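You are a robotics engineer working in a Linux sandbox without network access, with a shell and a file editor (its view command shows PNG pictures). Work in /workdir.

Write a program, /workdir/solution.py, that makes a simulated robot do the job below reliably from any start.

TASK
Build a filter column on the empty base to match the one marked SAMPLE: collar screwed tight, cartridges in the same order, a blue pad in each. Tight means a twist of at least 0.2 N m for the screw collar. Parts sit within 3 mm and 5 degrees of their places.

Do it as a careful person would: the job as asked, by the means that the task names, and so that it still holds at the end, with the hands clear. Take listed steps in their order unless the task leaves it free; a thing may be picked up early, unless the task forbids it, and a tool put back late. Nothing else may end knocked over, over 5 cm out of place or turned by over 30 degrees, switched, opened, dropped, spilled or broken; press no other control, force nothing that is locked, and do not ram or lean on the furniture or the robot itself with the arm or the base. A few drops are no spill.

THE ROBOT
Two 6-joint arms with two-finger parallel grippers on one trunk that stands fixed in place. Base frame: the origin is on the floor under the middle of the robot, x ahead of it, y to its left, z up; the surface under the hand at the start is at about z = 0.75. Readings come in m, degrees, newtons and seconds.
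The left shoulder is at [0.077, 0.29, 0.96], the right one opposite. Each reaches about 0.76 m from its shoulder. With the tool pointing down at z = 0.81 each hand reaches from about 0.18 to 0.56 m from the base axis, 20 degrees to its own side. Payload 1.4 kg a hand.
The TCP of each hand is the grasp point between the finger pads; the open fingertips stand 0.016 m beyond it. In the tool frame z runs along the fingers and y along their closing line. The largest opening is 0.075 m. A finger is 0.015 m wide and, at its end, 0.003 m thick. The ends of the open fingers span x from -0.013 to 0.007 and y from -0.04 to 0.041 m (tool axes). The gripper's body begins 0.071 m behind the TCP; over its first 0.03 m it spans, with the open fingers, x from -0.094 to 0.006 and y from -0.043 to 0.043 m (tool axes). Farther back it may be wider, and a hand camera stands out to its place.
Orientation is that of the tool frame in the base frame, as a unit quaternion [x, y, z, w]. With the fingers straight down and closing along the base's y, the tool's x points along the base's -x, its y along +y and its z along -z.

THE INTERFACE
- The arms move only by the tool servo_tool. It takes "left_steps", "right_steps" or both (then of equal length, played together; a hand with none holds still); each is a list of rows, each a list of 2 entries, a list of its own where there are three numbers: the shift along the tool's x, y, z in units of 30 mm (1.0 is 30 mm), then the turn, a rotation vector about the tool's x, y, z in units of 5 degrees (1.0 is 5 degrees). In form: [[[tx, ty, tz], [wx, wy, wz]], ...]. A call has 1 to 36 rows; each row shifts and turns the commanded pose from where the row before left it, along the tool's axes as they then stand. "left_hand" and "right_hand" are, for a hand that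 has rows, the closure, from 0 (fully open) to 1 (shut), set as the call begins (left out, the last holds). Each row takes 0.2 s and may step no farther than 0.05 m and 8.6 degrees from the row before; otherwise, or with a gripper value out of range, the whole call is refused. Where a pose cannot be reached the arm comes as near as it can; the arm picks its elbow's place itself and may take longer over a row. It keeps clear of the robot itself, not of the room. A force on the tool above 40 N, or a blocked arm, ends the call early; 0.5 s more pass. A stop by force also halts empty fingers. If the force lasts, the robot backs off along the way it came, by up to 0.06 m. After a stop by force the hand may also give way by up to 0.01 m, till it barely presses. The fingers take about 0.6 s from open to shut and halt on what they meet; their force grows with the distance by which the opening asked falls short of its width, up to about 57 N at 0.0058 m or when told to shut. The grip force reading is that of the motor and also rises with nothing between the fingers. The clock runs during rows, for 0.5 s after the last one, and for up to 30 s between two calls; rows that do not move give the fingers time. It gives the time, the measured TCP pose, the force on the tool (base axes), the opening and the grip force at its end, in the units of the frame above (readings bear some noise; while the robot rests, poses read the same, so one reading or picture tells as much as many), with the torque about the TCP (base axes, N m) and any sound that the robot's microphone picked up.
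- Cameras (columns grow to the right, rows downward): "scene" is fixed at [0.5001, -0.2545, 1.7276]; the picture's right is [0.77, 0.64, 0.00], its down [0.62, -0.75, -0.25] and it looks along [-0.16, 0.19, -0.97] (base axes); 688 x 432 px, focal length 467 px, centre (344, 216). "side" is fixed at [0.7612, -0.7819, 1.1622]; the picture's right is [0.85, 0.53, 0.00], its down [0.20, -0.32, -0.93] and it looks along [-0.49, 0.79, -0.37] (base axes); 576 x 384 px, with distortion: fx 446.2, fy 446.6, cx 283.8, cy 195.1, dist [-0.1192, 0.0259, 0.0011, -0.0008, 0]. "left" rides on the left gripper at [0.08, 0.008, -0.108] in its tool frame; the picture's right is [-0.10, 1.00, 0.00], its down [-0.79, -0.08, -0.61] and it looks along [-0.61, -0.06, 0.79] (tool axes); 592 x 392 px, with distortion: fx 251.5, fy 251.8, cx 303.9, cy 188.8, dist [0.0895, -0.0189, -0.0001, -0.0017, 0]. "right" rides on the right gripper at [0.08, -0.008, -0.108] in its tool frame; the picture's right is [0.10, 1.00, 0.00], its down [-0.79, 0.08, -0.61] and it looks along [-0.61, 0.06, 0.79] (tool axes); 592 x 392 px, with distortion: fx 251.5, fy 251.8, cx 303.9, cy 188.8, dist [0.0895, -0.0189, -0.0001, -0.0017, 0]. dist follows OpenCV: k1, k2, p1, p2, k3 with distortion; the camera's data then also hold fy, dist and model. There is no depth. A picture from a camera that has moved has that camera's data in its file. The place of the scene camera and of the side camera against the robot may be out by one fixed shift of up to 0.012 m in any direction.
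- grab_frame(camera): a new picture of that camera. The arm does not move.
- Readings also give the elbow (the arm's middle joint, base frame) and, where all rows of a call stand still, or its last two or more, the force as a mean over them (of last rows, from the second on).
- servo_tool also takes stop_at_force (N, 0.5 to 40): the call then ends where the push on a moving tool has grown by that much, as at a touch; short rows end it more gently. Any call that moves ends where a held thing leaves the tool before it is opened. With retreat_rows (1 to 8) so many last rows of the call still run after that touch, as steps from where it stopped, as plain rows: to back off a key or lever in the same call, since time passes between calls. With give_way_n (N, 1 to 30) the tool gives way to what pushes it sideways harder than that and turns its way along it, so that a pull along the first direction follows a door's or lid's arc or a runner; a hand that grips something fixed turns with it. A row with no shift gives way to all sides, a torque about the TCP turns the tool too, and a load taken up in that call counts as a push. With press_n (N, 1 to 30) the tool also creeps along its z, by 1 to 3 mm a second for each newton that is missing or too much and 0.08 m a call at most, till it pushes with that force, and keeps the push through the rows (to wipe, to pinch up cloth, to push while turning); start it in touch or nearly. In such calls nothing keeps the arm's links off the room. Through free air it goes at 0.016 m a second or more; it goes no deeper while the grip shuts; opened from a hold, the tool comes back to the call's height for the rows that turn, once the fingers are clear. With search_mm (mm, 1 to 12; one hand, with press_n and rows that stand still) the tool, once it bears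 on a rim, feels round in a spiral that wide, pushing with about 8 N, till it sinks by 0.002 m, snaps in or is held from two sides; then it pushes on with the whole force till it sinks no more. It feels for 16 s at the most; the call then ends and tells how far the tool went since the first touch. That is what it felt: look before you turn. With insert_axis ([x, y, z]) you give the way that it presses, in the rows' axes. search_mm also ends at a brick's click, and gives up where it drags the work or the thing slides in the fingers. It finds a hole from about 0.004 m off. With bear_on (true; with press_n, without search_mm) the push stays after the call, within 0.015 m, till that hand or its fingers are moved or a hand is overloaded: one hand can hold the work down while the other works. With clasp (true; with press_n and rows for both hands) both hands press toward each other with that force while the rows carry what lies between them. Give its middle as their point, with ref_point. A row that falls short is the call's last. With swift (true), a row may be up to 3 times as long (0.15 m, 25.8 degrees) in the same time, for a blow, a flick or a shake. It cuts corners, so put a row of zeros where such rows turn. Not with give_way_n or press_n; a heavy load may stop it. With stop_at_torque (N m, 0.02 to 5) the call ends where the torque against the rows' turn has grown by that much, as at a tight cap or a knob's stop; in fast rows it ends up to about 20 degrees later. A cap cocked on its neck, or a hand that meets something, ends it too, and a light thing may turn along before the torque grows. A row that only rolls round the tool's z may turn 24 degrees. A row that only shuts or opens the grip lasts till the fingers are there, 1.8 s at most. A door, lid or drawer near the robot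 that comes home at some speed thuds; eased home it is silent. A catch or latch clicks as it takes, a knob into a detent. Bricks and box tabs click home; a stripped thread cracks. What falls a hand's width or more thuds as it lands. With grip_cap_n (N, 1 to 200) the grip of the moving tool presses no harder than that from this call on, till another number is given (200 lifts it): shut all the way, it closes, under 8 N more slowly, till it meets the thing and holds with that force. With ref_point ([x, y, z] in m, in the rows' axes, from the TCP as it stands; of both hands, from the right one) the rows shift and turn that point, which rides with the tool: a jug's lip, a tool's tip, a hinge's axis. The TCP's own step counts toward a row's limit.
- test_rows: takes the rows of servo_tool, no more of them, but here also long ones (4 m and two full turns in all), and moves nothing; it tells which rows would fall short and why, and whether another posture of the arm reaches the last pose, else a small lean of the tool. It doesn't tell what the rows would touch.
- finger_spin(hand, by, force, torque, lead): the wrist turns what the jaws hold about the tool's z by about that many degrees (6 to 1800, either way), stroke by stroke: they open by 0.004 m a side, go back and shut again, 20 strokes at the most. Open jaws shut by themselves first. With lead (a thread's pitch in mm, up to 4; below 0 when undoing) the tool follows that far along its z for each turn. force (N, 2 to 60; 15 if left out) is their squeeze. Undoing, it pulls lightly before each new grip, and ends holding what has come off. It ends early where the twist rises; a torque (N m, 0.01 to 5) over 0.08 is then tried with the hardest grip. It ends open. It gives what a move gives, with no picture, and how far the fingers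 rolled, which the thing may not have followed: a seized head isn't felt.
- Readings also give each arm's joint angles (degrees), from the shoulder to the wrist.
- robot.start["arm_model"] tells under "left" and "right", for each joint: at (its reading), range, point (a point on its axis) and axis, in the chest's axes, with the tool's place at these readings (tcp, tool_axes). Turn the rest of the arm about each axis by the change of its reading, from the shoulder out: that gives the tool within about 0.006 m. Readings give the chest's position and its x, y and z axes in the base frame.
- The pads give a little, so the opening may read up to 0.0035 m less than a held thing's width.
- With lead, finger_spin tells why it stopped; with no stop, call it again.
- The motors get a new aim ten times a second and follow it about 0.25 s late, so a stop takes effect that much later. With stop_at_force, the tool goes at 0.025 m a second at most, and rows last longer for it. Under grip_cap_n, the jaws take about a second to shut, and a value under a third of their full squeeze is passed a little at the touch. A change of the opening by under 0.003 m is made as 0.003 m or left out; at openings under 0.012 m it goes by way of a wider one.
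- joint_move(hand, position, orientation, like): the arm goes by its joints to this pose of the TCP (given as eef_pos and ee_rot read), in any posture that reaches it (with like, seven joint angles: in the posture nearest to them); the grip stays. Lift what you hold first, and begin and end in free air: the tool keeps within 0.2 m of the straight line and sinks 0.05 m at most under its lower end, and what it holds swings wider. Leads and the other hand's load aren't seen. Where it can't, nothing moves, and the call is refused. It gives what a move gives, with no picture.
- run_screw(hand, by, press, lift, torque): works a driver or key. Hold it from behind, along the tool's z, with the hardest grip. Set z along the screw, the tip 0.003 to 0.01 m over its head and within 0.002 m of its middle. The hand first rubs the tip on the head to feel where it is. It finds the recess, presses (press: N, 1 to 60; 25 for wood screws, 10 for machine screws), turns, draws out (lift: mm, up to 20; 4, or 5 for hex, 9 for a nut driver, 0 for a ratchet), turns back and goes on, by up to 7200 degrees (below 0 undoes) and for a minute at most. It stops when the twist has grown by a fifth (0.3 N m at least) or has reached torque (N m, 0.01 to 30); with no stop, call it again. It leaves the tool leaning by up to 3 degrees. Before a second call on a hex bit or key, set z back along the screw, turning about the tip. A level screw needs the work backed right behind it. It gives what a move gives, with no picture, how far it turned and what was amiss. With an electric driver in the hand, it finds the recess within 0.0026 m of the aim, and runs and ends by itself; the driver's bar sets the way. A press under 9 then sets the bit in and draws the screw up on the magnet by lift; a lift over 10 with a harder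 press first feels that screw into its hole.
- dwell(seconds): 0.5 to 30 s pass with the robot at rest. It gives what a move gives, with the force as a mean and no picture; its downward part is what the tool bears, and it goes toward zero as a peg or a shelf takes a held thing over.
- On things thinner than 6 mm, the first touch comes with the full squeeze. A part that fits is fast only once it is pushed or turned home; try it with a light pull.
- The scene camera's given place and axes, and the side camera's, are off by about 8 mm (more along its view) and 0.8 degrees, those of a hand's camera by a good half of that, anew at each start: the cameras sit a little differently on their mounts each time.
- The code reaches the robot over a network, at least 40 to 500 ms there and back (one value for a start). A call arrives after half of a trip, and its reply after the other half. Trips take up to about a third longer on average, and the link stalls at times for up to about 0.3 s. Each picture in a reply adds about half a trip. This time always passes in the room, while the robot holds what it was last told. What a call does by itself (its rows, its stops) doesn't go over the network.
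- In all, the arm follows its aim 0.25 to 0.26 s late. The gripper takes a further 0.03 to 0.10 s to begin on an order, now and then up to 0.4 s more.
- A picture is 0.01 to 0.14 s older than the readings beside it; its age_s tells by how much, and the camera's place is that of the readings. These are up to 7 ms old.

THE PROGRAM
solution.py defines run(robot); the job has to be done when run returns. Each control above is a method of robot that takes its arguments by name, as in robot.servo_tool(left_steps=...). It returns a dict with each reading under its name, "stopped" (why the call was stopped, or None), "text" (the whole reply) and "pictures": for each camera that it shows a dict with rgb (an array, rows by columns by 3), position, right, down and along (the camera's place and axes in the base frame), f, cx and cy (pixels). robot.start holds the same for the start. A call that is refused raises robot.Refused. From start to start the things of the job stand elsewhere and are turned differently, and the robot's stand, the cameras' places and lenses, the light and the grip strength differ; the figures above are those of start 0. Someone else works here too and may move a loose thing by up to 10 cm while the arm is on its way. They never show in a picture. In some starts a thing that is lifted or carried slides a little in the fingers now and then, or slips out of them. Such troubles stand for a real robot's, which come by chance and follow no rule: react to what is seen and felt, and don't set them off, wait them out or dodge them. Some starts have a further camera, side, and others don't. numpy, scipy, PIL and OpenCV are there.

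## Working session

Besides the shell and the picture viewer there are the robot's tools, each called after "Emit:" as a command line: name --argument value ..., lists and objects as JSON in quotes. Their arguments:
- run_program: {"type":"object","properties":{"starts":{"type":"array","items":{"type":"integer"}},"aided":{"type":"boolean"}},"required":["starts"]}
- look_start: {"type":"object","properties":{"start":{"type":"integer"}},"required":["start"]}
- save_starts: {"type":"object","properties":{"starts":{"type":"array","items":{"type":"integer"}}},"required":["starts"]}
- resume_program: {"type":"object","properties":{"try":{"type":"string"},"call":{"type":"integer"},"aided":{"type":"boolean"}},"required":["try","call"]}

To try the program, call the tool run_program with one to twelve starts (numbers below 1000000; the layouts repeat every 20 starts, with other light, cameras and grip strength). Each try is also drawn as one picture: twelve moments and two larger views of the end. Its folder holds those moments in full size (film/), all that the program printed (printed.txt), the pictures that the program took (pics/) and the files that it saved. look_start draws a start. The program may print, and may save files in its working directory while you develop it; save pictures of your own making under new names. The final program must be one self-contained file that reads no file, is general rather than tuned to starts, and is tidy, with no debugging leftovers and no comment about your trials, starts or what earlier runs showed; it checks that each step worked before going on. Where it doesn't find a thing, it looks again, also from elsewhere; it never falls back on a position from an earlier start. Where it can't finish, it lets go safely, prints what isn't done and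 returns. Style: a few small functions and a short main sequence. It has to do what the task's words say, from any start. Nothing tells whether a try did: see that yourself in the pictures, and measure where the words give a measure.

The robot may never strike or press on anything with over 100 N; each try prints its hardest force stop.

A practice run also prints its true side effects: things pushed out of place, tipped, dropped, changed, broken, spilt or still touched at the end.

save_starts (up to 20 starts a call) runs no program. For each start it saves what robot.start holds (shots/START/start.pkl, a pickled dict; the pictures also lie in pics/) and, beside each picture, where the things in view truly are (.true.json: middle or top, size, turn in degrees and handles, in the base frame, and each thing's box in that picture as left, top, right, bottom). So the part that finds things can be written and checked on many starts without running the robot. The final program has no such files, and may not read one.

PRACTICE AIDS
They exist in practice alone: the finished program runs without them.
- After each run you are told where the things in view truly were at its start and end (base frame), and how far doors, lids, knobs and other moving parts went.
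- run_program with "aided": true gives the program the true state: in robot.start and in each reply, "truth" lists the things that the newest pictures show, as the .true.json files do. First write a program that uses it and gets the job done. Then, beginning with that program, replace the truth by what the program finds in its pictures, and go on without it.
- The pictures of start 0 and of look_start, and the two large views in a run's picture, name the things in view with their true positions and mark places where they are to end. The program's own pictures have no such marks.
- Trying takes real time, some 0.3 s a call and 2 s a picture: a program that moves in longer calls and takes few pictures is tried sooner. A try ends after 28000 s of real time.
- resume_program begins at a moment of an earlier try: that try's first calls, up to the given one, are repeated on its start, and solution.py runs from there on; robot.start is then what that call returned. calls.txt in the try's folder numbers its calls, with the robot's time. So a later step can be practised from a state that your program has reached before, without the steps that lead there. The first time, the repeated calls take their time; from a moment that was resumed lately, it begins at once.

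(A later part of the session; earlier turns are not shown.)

```bash
cd /workdir/dev; wc -l core.py fit.py find.py plan.py act.py harness.py job.py; cat job.py
```

```text
  585 core.py
  134 fit.py
  122 find.py
  130 plan.py
  156 act.py
   36 harness.py
  383 job.py
 1546 total
from act import *

# ---------------------------------------------------------------- taking and setting down

SPACE = np.eye(6)[:3]
FINGERTIP = np.array([0.007, 0.0, 0.016])


def squared(hold):
    """A hold with the part's axis square to the closing line, as the fingers make it."""
    return pose(tool_axes(0, pitch_of(hold)).T, hold[:3, 3])


def in_fingers(arm):
    kind = arm.held.kind
    return -(0.012 if kind is PAD else 0.005) < arm.gap - kind.width < 0.004


def look_at_hold(bench, arm, fresh=False):
    """A view in which the held part has been found anew and is left out. A part that slides mostly sinks."""
    view, thing = bench.look(arm), arm.held
    kind, hold = thing.kind, arm.hold
    if not in_fingers(arm):
        raise Trouble(f"the {kind.name} is not in the fingers")
    T = view.tool @ hold @ np.diag([1, min(1, arm.gap / kind.width) if kind is PAD else 1, 1, 1])
    across, up, none = view.tool[:3, 1], T[:3, 2], np.zeros(3)
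    tilt = np.r_[np.cross(across, T[:3, 3] - view.tool[:3, 3]), across]
    if fresh:
        found = fit_outline([view], kind, T, [np.r_[0.002 * across, none], np.r_[0.0015 * up, none]], 0.01)[0]
        arm.middles.append(apply(np.linalg.inv(view.tool), found[:3, 3])[1])
        T = nudged(T, np.r_[(arm.middle - hold[1, 3]) * across, none])
    T, score = fit_outline([view], kind, T, [np.r_[0.003 * up, none]], 0.02)
    first = score  # dbg
    if fresh or score < 0.7 * thing.score:
        freedom = np.array([np.r_[0.0008 * np.cross(across, up), none], np.r_[0.001 * up, none], 0.025 * tilt])
        T, score = fit_outline([view], kind, T, freedom * (1 if fresh else 2), 0.03)
        thing.score = score
    arm.hold = squared(np.linalg.inv(view.tool) @ T)
    note('  hold', kind.name, '%.1f' % (arm.gap * 1000), hold[:3, 3] * 1000, '%.2f %.2f' % (first, score), hold[:3, :3].T @ (arm.hold - hold)[:3, 3] * 1000, '%.1f' % (pitch_of(arm.hold) - pitch_of(hold)), np.array(arm.middles[-1:]) * 1000 if fresh else '')  # dbg
    view.hide(apply(T, outline(kind, apply(np.linalg.inv(T), view.T[:3, 3]))[0]))
    return view


def refind(arm, view, thing, spread):
    """A known thing's pose in a view, and its score. Its height is sure, so the arm's is set right by it."""
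    T, score = fit_outline([view], thing.kind, thing.T, np.diag([spread, spread, 0.001 if view.located else 0.003, 0, 0, 0])[:3], 0.015)
    error = T[2, 3] - thing.position[2]
    note('   refind', view.located, '%.1f' % (error * 1000))  # dbg
    if score > 0.7 * thing.kind.least:
        arm.rest = raised(arm.rest, -error)
    return raised(T, -error), score


def confirm(bench, arm, thing, yaw):
    """Has a close look at a loose thing; True if it is what and where it was taken to be."""
    kind, planned = thing.kind, thing.position.copy()
    bench.move(arm, vantage(arm, planned + kind.height * UP, bench.things, yaw - 30, 20), OPEN)
    arm.sync()
    view = bench.look(arm)
    bench.refresh(view)
    fits = [(fit_outline([view], other, thing.T, FLOOR * 0.006), other) for other in ([COLLAR, HOPPER] if kind in (COLLAR, HOPPER) else [kind])]
    (T, score), seen = max(fits, key=lambda fit: fit[0][1])
    note(' confirm', kind.name, thing.colour, thing in bench.loose, [float(round(f[0][1], 2)) for f in fits], (T[:3, 3] - planned) * 1000)  # dbg
    if not view.located or score < 0.85 * seen.least:
        thing.doubts += 1
        return False
    thing.kind, thing.T = seen, T
    return thing in bench.loose and seen is kind and apart(T[:3, 3], planned) < 0.012


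def take(bench, arm, thing, hold, yaw):
    """Grips a standing part and lifts it."""
    kind, hold = thing.kind, nudged(hold, [0, arm.middle, 0, 0, 0, 0])
    over = tool_at(hold, thing.position + (kind.height - kind.tips + 0.016) * UP, yaw)
    bench.move(arm, over, opening_for(kind))
    view = bench.look(arm)
    T, score = refind(arm, view, thing, 0.002)
    note(' over', '%.2f' % score, (T[:3, 3] - thing.position) * 1000, offset(arm.T, over)[:3] * 1000)  # dbg
    if score < 0.7 * kind.least:
        raise Trouble(f"the {kind.name} is not where it was")
    thing.T, goal = T, tool_at(hold, T[:3, 3], yaw)
    arm.follow(arm.line(raised(goal, 0.012)))
    if arm.descend(goal, hold[:3, 3], slack=0.001) > 0.004:
        raise Trouble(f"the fingers do not get down beside the {kind.name}")
    note(' at', (apply(arm.T, hold[:3, 3]) - thing.position) * 1000, np.degrees(offset(arm.T, goal)[3:]))  # dbg
    arm.grip(0, kind.squeeze)
    arm.held, arm.hold = thing, squared(np.linalg.inv(arm.T) @ thing.T)
    arm.hold[1, 3] = arm.middle
    bench.loose = [other for other in bench.loose if other is not thing]
    arm.follow(arm.line(raised(arm.T, 0.05)))
    look_at_hold(bench, arm, fresh=True)


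def let_go(arm):
    """Opens the fingers and rises from between them. Fingertips that a cartridge's mouth holds together rise first."""
    kind = arm.held.kind
    arm.relax()
    for _ in range(4):
        arm.grip(opening_for(kind))
        if arm.gap > opening_for(kind) - 0.004:
            arm.held = None
            arm.follow(arm.line(raised(arm.T, 0.045)))
            return
        note('  blocked', arm.gap)  # dbg
        arm.grip(0, kind.squeeze)
        arm.lift(0.002, FINGERTIP)
    raise Trouble("the fingers do not open")


def headings(bench, arm, position):
    """How awkward each yaw is for standing the held part at position."""
    around_it = [thing for thing in bench.things if apart(thing.position, position) > 0.001]
    return stance_costs(arm, [arm.hold], position, opening_for(arm.held.kind), around_it, (0, 0.04))[0]


def free_place(bench, arm, target):
    """A clear place on the table for the held part, from which it is easily taken on to target."""
    kind = arm.held.kind
    places = [np.array([x, y, TABLE]) for x in np.arange(0.34, 0.6, 0.03) for y in np.arange(-0.4, 0.3, 0.03)]
    room = [min(apart(place, thing.position) - thing.kind.radius for thing in bench.things) - kind.radius for place in places]
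    ranked = sorted(zip(room, places), key=lambda entry: apart(entry[1], [0.42, target[1], 0]) - 4 * min(entry[0], 0.06))
    costs = [(headings(bench, arm, place).min() + min(best_carry(bench.arms, kind, place, target, bench.things)[0], 50), place)
             for _, place in ranked[:16]]
    cost, place = min(costs, key=lambda entry: entry[0])
    if np.isinf(cost):
        raise Trouble(f"there is no place to put the {kind.name} down")
    return place


def set_down(bench, arm):
    thing, place = arm.held, free_place(bench, arm, mouth(bench))
    yaw = YAWS[headings(bench, arm, place).argmin()]
    note(' set down', place, yaw)  # dbg
    bench.move(arm, tool_at(arm.hold, place + 0.04 * UP, yaw))
    look_at_hold(bench, arm)
    goal = tool_at(arm.hold, place, yaw)
    arm.follow(arm.line(raised(goal, 0.012)))
    arm.descend(goal, arm.hold[:3, 3], 0.001, slack=0.003)
    thing.T = pose(position=np.r_[apply(arm.T, arm.hold[:3, 3])[:2], TABLE])
    bench.loose.append(thing)
    let_go(arm)


def fetch(bench, kind, colour):
    """Brings a part of this kind and colour into a hand that can set it on the column, and returns that arm."""
    relayed, searches = [], 0
    for _ in range(14):
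        target = mouth(bench) - kind.sink * (kind is not PAD) * UP
        likely = [thing for thing in bench.loose if thing.kind is kind and thing.doubts < 2]
        likely = [thing for thing in likely if thing.colour == colour] or [thing for thing in likely if thing.colour is None]
        plans = [(best_carry(bench.arms, kind, thing.position, target, bench.things), thing) for thing in likely]
        if not plans:
            searches += 1
            if searches > 2:
                break
            bench.search()
            continue
        (cost, arm, hold, yaw), thing = min(plans, key=lambda plan: min(plan[0][0], 99) + 100 * plan[1].doubts)
        handy = best_carry(bench.arms, kind, np.array([0.42, target[1], TABLE]), target, [bench.sample])[0]
        relay = cost > handy + (50 if thing in relayed else 5)
        if relay:
            _, arm, hold, yaw = best_carry(bench.arms, kind, thing.position, thing.position, bench.things)
        note('fetch', kind.name, colour, thing.position, arm.name, 'cost %.1f' % cost, 'yaw', yaw, 'pitch', pitch_of(hold).round(), relay, arm.reply['t'])  # dbg
        if not confirm(bench, arm, thing, yaw) or thing.colour != colour:
            thing.doubts += thing.colour is None and colour is not None
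            continue
        take(bench, arm, thing, hold, yaw)
        if not relay:
            return arm
        set_down(bench, arm)
        relayed.append(thing)
    raise Failure(f"no {kind.name} was found within reach")


# ---------------------------------------------------------------- building

# Where to aim in successive tries, ahead of and beside the mouth as it is seen, in mm.
SHIFTS = [(0, 0), (-1.5, 0), (1.5, 0), (0, 0), (-3, 0), (3, 0), (0, 1.5), (0, -1.5)]


def find_top(bench, arm, view, spread):
    """Finds the top part of the column anew in a view; False if it is not there."""
    top = bench.top()
    T, score = refind(arm, view, top, spread)
    note('  top', top.kind.name, '%.2f' % score, (T[:3, 3] - top.position) * 1000)  # dbg
    if score < 0.8 * top.kind.least:
        return False
    bench.column.T[:2, 3] = T[:2, 3]
    return True


def mouth(bench):
    return bench.column.position + bench.column.kind.height * UP


def hover(bench, arm):
    """Brings the held part over the column's mouth, following the column if it has been moved. Returns the yaw."""
    for _ in range(4):
        costs = headings(bench, arm, mouth(bench))
        if np.isinf(costs.min()):
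            raise Trouble(f"the {arm.name} arm cannot reach the column")
        yaw = YAWS[costs.argmin()]
        bench.move(arm, tool_at(arm.hold, mouth(bench) + 0.035 * UP, yaw))
        view = look_at_hold(bench, arm)
        if find_top(bench, arm, view, 0.003):
            return yaw
        bench.refresh(view)
        bench.park(arm)
        bench.refresh(bench.scene())
    raise Trouble("the column cannot be made out")


def wiggle(arm, goal):
    """Pushes the held part down lightly and strains it round in a widening spiral, so that it slides onto its seat."""
    point, angles = arm.hold[:3, 3], np.linspace(0, 5 * np.pi, 26)
    spiral = np.linspace(0.003, 0.012, len(angles))[:, None] * np.c_[np.cos(angles), np.sin(angles)]
    arm.press(arm.through([nudged(goal, np.r_[shift, 0, 0, 0, 0]) for shift in [(0, 0)] * 3 + list(spiral) + [(0, 0)] * 2]), point, 4)
    arm.press([arm.q] * 3, point, 0)


def insert(bench, arm):
    """Lowers the held part into the column's mouth. A pad enters only so far that the fingertips stay outside."""
    kind, yaw = arm.held.kind, hover(bench, arm)
    for shift in SHIFTS:
        over = tool_at(arm.hold, mouth(bench) + 0.014 * UP, yaw)
        arm.follow(arm.line(over, 0.005))
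        note('  line', offset(arm.T, over)[:3] * 1000)  # dbg
        if not find_top(bench, arm, look_at_hold(bench, arm), 0.001):
            raise Trouble("the column is not where it was")
        depth = apply(np.linalg.inv(arm.hold), FINGERTIP)[2] - 0.0015 if kind is PAD else kind.sink - 0.0005
        goal = tool_at(arm.hold, mouth(bench) + turn(np.radians([0, 0, yaw])) @ np.r_[shift, 0] / 1000, yaw)
        if arm.descend(goal, arm.hold[:3, 3], depth) > -0.003 and kind is COLLAR:
            note('  wiggle', (apply(arm.T, arm.hold[:3, 3]) - mouth(bench)) * 1000)  # dbg
            wiggle(arm, goal)
        miss = apply(arm.T, arm.hold[:3, 3]) - mouth(bench)
        note(' insert', shift, miss * 1000, 'depth %.1f' % (depth * 1000), np.degrees((arm.T @ arm.hold)[:2, 2]), arm.reply[arm.name + '_contact_force'])  # dbg
        if miss[2] < (0.001 if kind is PAD else 0.0025) - depth and np.hypot(*miss[:2]) < (0.0025 if kind is PAD else 0.008):
            return
    raise Trouble(f"the {kind.name} does not go in")


def sits(bench, view, kind, sink):
    """Whether the view shows a part of this kind upright and that deep in the column's mouth."""
    seat = pose(position=mouth(bench) - sink * UP)
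    T, score = fit_outline([view], kind, seat, np.diag([0.002, 0.002, 0.003, 0.03, 0.03, 0])[:5], 0.02)
    note(' sits', kind.name, '%.2f' % score, view.located, offset(T, seat)[:3] * 1000, np.degrees(T[:2, 2]))  # dbg
    return score > 0.9 * kind.least and -0.004 < T[2, 3] - seat[2, 3] < 0.0025 and T[2, 2] > np.cos(np.radians(4))


def check_seat(bench, arm, kind, sink):
    if sits(bench, bench.look(arm), kind, sink):
        return
    for yaw in (-30, 30):
        top = Thing(kind, mouth(bench))
        bench.move(arm, vantage(arm, mouth(bench), bench.things + [top], yaw, 25, (0.15, 0.19)))
        if sits(bench, bench.look(arm), kind, sink):
            return
    raise Failure(f"the {kind.name} does not sit in its place")


def add(bench, kind, colour=None):
    arm = fetch(bench, kind, colour)
    insert(bench, arm)
    let_go(arm)
    check_seat(bench, arm, kind, kind.sink)
    if kind is not PAD:
        bench.level += 1
        bench.column.kind = column_of(bench.level)


def turning_range(costs):
    """The yaws, from high to low, through which the hand can turn in one stroke."""
    easy, low = costs < costs.min() + 2, costs.argmin()
    high = low
    for _ in range(10):
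        up, down = (costs[i] if 0 <= i < len(YAWS) and easy[i] else np.inf for i in (high + 1, low - 1))
        high, low = high + (up < down), low - (down <= up and np.isfinite(down))
    return YAWS[low:high + 1][::-1]


def best_turning(bench):
    """The arm, the hold and the yaws for turning the collar in long strokes."""
    others, choices = [thing for thing in bench.things if thing is not bench.column], []
    holds = [hold_of(COLLAR, pitch) for pitch in PITCHES]
    for arm in bench.arms:
        for pitch, hold, costs in zip(PITCHES, holds, stance_costs(arm, holds, bench.top().position, OPEN, others, (0, 0.015))):
            if np.isfinite(costs.min()):
                yaws = turning_range(costs)
                choices.append((costs.min() + (pitch / 30) ** 2 + 20 / len(yaws), arm, nudged(hold, [0, arm.middle, 0, 0, 0, 0]), yaws))
    if not choices:
        raise Trouble("no hand can turn the collar")
    return min(choices, key=lambda choice: choice[0])[1:]


def stroke(arm, hold, position, yaws, force, torques):
    """Turns the gripped collar through the yaws while pressing it down. True as soon as it resists enough."""
    point, twist = hold[:3, 3], 0
    arm.press([arm.q] * 4, point, force)
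    for start, end in zip(yaws, yaws[1:]):
        position = np.r_[position[:2], min(position[2], apply(arm.T, point)[2])]
        arm.press(arm.through([tool_at(hold, position, yaw) for yaw in np.linspace(start, end, 4)[1:]]), point, force)
        torques.append(arm.reply[arm.name + "_torque"][2])
        before, twist = twist, torques[-1] - np.median(torques)
        note('   turn', end, '%.2f %.2f' % (torques[-1], twist), (apply(arm.T, point) - np.r_[position[:2], TABLE]) * 1000, arm.reply[arm.name + '_contact_force'])  # dbg
        if twist > 0.28 or min(before, twist) > 0.21:
            return True
    return False


def tighten(bench):
    """Screws the collar down, stroke by stroke, till it is tight on its seat."""
    arm, hold, yaws = best_turning(bench)
    seat, torques = bench.top().position[2], [0.12] * 3
    note('tighten', arm.name, yaws, pitch_of(hold).round(), arm.reply['t'])  # dbg
    collar = raised(bench.top().T, 0.003)
    bench.move(arm, tool_at(hold, collar[:3, 3] + 0.04 * UP, yaws[0]), OPEN)
    for count in range(int(1000 / max(np.ptp(yaws), 30)) + 1):
        arm.sync()
        collar, score = fit_outline([bench.look(arm)], COLLAR, collar, SPACE * 0.002)
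        note('  stroke', '%.2f' % score, (collar[:3, 3] - bench.column.position) * 1000)  # dbg
        if score < 0.7 * COLLAR.least:
            raise Trouble("the collar is not where it was")
        bench.column.T[:2, 3], goal = collar[:2, 3], tool_at(hold, collar[:3, 3], yaws[0])
        if not count:
            arm.follow(arm.line(raised(goal, 0.012)))
        arm.descend(goal, hold[:3, 3], slack=0.001)
        arm.grip(0, COLLAR.squeeze)
        tight = stroke(arm, hold, collar[:3, 3], yaws, 4 if collar[2, 3] > seat + 0.003 and count < 3 else 16, torques)
        arm.press([arm.q] * 4, hold[:3, 3], 0)
        arm.grip(OPEN)
        if tight:
            arm.follow(arm.line(raised(arm.T, 0.045)))
            return check_seat(bench, arm, COLLAR, COLLAR.height)
        back = yaws[-1] + np.ptp(yaws) * eased(2 * len(yaws))
        lifts = np.minimum(np.arange(1, len(back) + 1), 4) * 0.002
        arm.follow(arm.through([tool_at(hold, collar[:3, 3] + lift * UP, yaw) for yaw, lift in zip(back, lifts)]))
    raise Failure("the collar does not get tight")


# ---------------------------------------------------------------- the job

def recover(bench):
    """Frees the hands after a mishap and looks at the table anew."""
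    for arm in bench.arms:
        arm.relax()
        if not (arm.held and in_fingers(arm)):
            arm.held = None
            arm.grip(max(arm.gap + 0.012, 0.04))
        if np.abs(arm.q - PARK).max() > 0.15:
            arm.lift(0.04, FINGERTIP)
        arm.sync()
        if arm.held:
            set_down(bench, arm)
    bench.search()


def persist(bench, step, *arguments):
    """Does a step, and starts over with it after a mishap."""
    for attempt in range(5):
        try:
            if attempt:
                recover(bench)
            return step(bench, *arguments)
        except Trouble as trouble:
            note('TROUBLE', trouble)  # dbg
            print(f"Trying again: {trouble}.")
    raise Failure("too many mishaps")


def experiment(robot):
    bench = Bench(robot)
    bench.survey()
    order = persist(bench, read_sample)
    persist(bench, add, COLLAR)
    persist(bench, tighten)
    for colour in order:
        persist(bench, add, CARTRIDGE, colour)
        persist(bench, add, PAD)
    persist(bench, add, HOPPER)
    persist(bench, add, COVER)
    for arm in bench.arms:
        bench.park(arm)
    note('done', arm.reply['t'])  # dbg
```

```bash
cd /workdir/dev; cat act.py harness.py
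```

```text
from plan import *

# ---------------------------------------------------------------- the work place

LOOSE = [COLLAR, CARTRIDGE, PAD, HOPPER, COVER]
# Places (yaw, pitch, x, y, z) from which the right hand looks over the table; the left hand's are mirrored.
STATIONS = [(0, 5, 0.33, -0.3, 0.95), (60, 20, 0.4, -0.25, 0.92), (-20, 25, 0.4, -0.15, 0.9),
            (30, 35, 0.55, -0.2, 0.95), (70, 15, 0.4, -0.4, 1.0), (10, 15, 0.35, -0.2, 0.87)]


def apart(one, other):
    return np.linalg.norm((one - other)[:2])


class Bench:
    """The arms, and what is known about the things on the table."""

    def __init__(self, robot):
        self.robot, self.calibration = robot, Calibration()
        self.arms = [Arm(robot, name, self.calibration) for name in HANDS]
        self.sample, self.column = Thing(SAMPLE, [np.inf] * 3), Thing(column_of(0), [np.inf] * 3)
        self.loose, self.level = [], 0

    @property
    def things(self):
        return [thing for thing in [self.sample, self.column] + self.loose if thing.found]

    def top(self):
        """The column's top part."""
        kind, z = STACK[self.level - 1] if self.level else (self.column.kind, 0)
        return Thing(kind, self.column.position + z / 1000 * UP)

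    def park(self, arm):
        """Folds an arm away, with what it holds upright."""
        goal = PARK.copy()
        goal[3] -= np.radians(pitch_of(arm.hold) - 20) if arm.held else 0
        if np.abs(arm.q - goal).max() > 0.15:
            arm.follow(route(arm, goal, self.things))

    def move(self, arm, T, opening=None):
        """Takes one hand to the pose T, with the other out of its way."""
        goal, reached = arm.joints_for(T)
        if not reached:
            raise Trouble(f"the {arm.name} arm cannot reach there")
        for other in self.arms:
            if other is not arm:
                self.park(other)
        arm.follow(route(arm, goal, self.things), opening)

    def look(self, arm):
        view, balls = arm.look(), hand_shape(arm.gap)
        fingers = balls[balls[:, 3] == 0, :3]
        roots = fingers[fingers[:, 2] < -0.05]
        for points in (fingers[fingers[:, 1] > 0], fingers[fingers[:, 1] < 0], np.vstack([roots, roots - 0.04 * UP])):
            view.hide(apply(view.tool, points))
        keep(self, arm, view)  # dbg
        return view

    def scene(self):
        view = View(self.robot.grab_frame(camera="scene")["pictures"]["scene"])
        view.corners = cloth_corners(view, 1.0)
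        if self.calibration.scene is None:
            self.calibration.map_from(view)
        view.T = self.calibration.scene_pose()
        keep(self, None, view)  # dbg
        return view

    def tour(self, arm):
        """Views from those of the arm's stations that are clear, drawn back a little where need be."""
        side, views = -np.sign(arm.points[0, 1]), []
        for yaw, pitch, x, y, z in STATIONS:
            poses = np.array([pose(tool_axes(side * yaw, pitch), [x - back, side * y, z]) for back in (0, 0.04, 0.08)])
            q, reached = arm.joints_for(poses)
            clear = poses[reached & (clearance(arm, q, hand_shape(OPEN), self.things) > 0.045)]
            if len(clear):
                self.move(arm, clear[0], OPEN)
                views.append(self.look(arm))
        return [view for view in views if view.located]

    def track(self, chart, thing, other):
        """Finds the sample or the column, or follows it if it has been moved."""
        here = outline_scores(chart.view, thing.kind, thing.T, np.zeros((1, 6)), 1.6)[0] if thing.found else 0
        for new in chart.detect([thing.kind], max(0.7, here + 0.3)):
            if not thing.found or apart(new.position, thing.position) < min(0.13, apart(new.position, other.position)):
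                note(' track', thing.kind is SAMPLE, thing.position, new.position, here, new.score)  # dbg
                thing.T = new.T
                break
        if thing.found:
            chart.blot(thing)

    def refresh(self, view):
        """Brings the list of things up to date with a view."""
        chart = Chart(view)
        self.track(chart, self.sample, self.column)
        self.track(chart, self.column, self.sample)
        self.loose = [thing for thing in self.loose if not chart.bare(thing)]
        for new in chart.detect(LOOSE):
            old = min(self.loose, key=lambda thing: apart(thing.position, new.position), default=None)
            sure = new.score > (0.6 if new.seen_from > 0.8 else new.kind.least if new.seen_from < 0.43 else np.inf)
            if old is None or apart(old.position, new.position) > 0.028:
                old = new
                self.loose += [new] * bool(sure)
            elif new.seen_from < max(old.seen_from, 0.3):
                if sure or new.kind is old.kind and (old.seen_from > 0.5 or apart(old.position, new.position) < 0.008):
                    old.kind, old.T, old.score, old.seen_from = new.kind, new.T, new.score, new.seen_from
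                    old.doubts = min(old.doubts, 1) if sure else old.doubts
            old.colour = (chart.colour(old) or old.colour) if old.kind is CARTRIDGE else None
        return chart

    def survey(self):
        """Folds the arms away, finds the things and learns the errors of the cameras and arms."""
        for arm in self.arms:
            arm.follow(arm.sweep(np.r_[arm.q[0], PARK[1:]]), OPEN)
            arm.follow(arm.sweep(PARK))
        scene, views = self.scene(), []
        for arm in self.arms + [None]:
            self.sample.T[:3, 3], self.column.T[:3, 3], self.loose = np.inf, np.inf, []
            scene.T = self.calibration.scene_pose()
            self.refresh(scene)
            for view in views:
                self.calibration.refit(view)
                self.refresh(view)
            views += self.tour(arm) if arm else []
        self.calibration.fix_map()
        note_things(self)  # dbg

    def search(self):
        """Looks again, from above and with both hands."""
        for arm in self.arms:
            self.park(arm)
        self.refresh(self.scene())
        for arm in self.arms:
            for view in self.tour(arm):
                self.refresh(view)


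def read_sample(bench):
    """The colours of the sample's cartridges, from the bottom up."""
    heights = [z / 1000 for kind, z in STACK if kind is CARTRIDGE]
    for arm, yaw in [(arm, yaw) for yaw in (None, -40, 40) for arm in bench.arms[::-1]]:
        try:
            bench.move(arm, vantage(arm, bench.sample.position + 0.12 * UP, bench.things, yaw, 30, (0.24, 0.3), 8), OPEN)
        except Trouble:
            continue
        view = bench.look(arm)
        T, score = fit_outline([view], SAMPLE, bench.sample.T, FLOOR * 0.005)
        chart = Chart(view)
        bands = [chart.band(T[:3, 3] + z * UP) for z in heights]
        note('sample', bands, score, (T[:3, 3] - bench.sample.position) * 1000)  # dbg
        if score > 0.7 and all(band is not None for band in bands):
            plain = [band[0] for band in bands if colour_name(band, 0) == "white"] or [0]
            order = [colour_name(band, np.mean(plain)) for band in bands]
            if len(set(order)) == len(order) and np.ptp(plain) > 0.08:
                bench.sample.T = T
                return order
    raise Trouble("the sample's cartridges cannot be made out")

import pickle, os, time, sys
np.set_printoptions(precision=2, suppress=True, linewidth=200)
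RESUME=None
class Rec:
    def __init__(s, robot):
        s.robot=robot; s.Refused=robot.Refused; s.out=open('notes.txt','w'); s.old=[]
        if RESUME: s.old=pickle.load(open(f'/workdir/runs/{RESUME[0]}/log.pkl','rb'))[:RESUME[1]+1]
        s.start=s.old[0][2] if s.old else robot.start; s.log=[('start',{},s.start)]
    def __getattr__(s,name):
        def call(**kw):
            if len(s.log)<len(s.old):
                n,k,r=s.old[len(s.log)]
                assert n==name and all(np.shape(k[x])==np.shape(kw[x]) and np.allclose(k[x],kw[x],atol=2e-3) for x in k if 'steps' in x),('replay differs',len(s.log))
            else: r=getattr(s.robot,name)(**kw)
            s.log.append((name,kw,r))
            if (r.get('t') or 0)>1750: raise RuntimeError('time cap')
            return r
        return call
    def note(s,*a):
        print(f'[{len(s.log)-1}]',*a,file=s.out,flush=True)
    def save(s): pickle.dump(s.log,open('log.pkl','wb'))
KEEP=[]
def keep(bench,arm,view):
    if arm and (not view.located or bench.calibration.surprise>35): note('  look',view.located,round(bench.calibration.surprise),arm.rest[:3,3]*1000)
    KEEP.append(dict(call=len(bench.robot.log)-1,hand=arm and arm.name,view={**view.__dict__,'edges':{},'shown':view.shown.astype(np.uint8)},level=bench.level,column=bench.column.position.copy(),
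        gap=arm and arm.gap,held=arm and arm.held and arm.held.kind.name,hold=arm.hold.copy() if arm and arm.held else None))
def note_things(b):
    note('things','; '.join(f"{t.kind.name[:4]} {t.colour or ''} {t.position[0]:.3f},{t.position[1]:.3f} s{t.score:.1f} d{t.seen_from:.2f}" for t in b.things))
def run(robot):
    global note
    rec=Rec(robot); note=rec.note
    try: experiment(rec)
    except Exception:
        import traceback; rec.note(traceback.format_exc()[-900:]); print('FAILED',repr(sys.exc_info()[1])[:150])
    finally: rec.save(); pickle.dump(KEEP,open('keep.pkl','wb')); note('cpu',round(time.process_time()))
```

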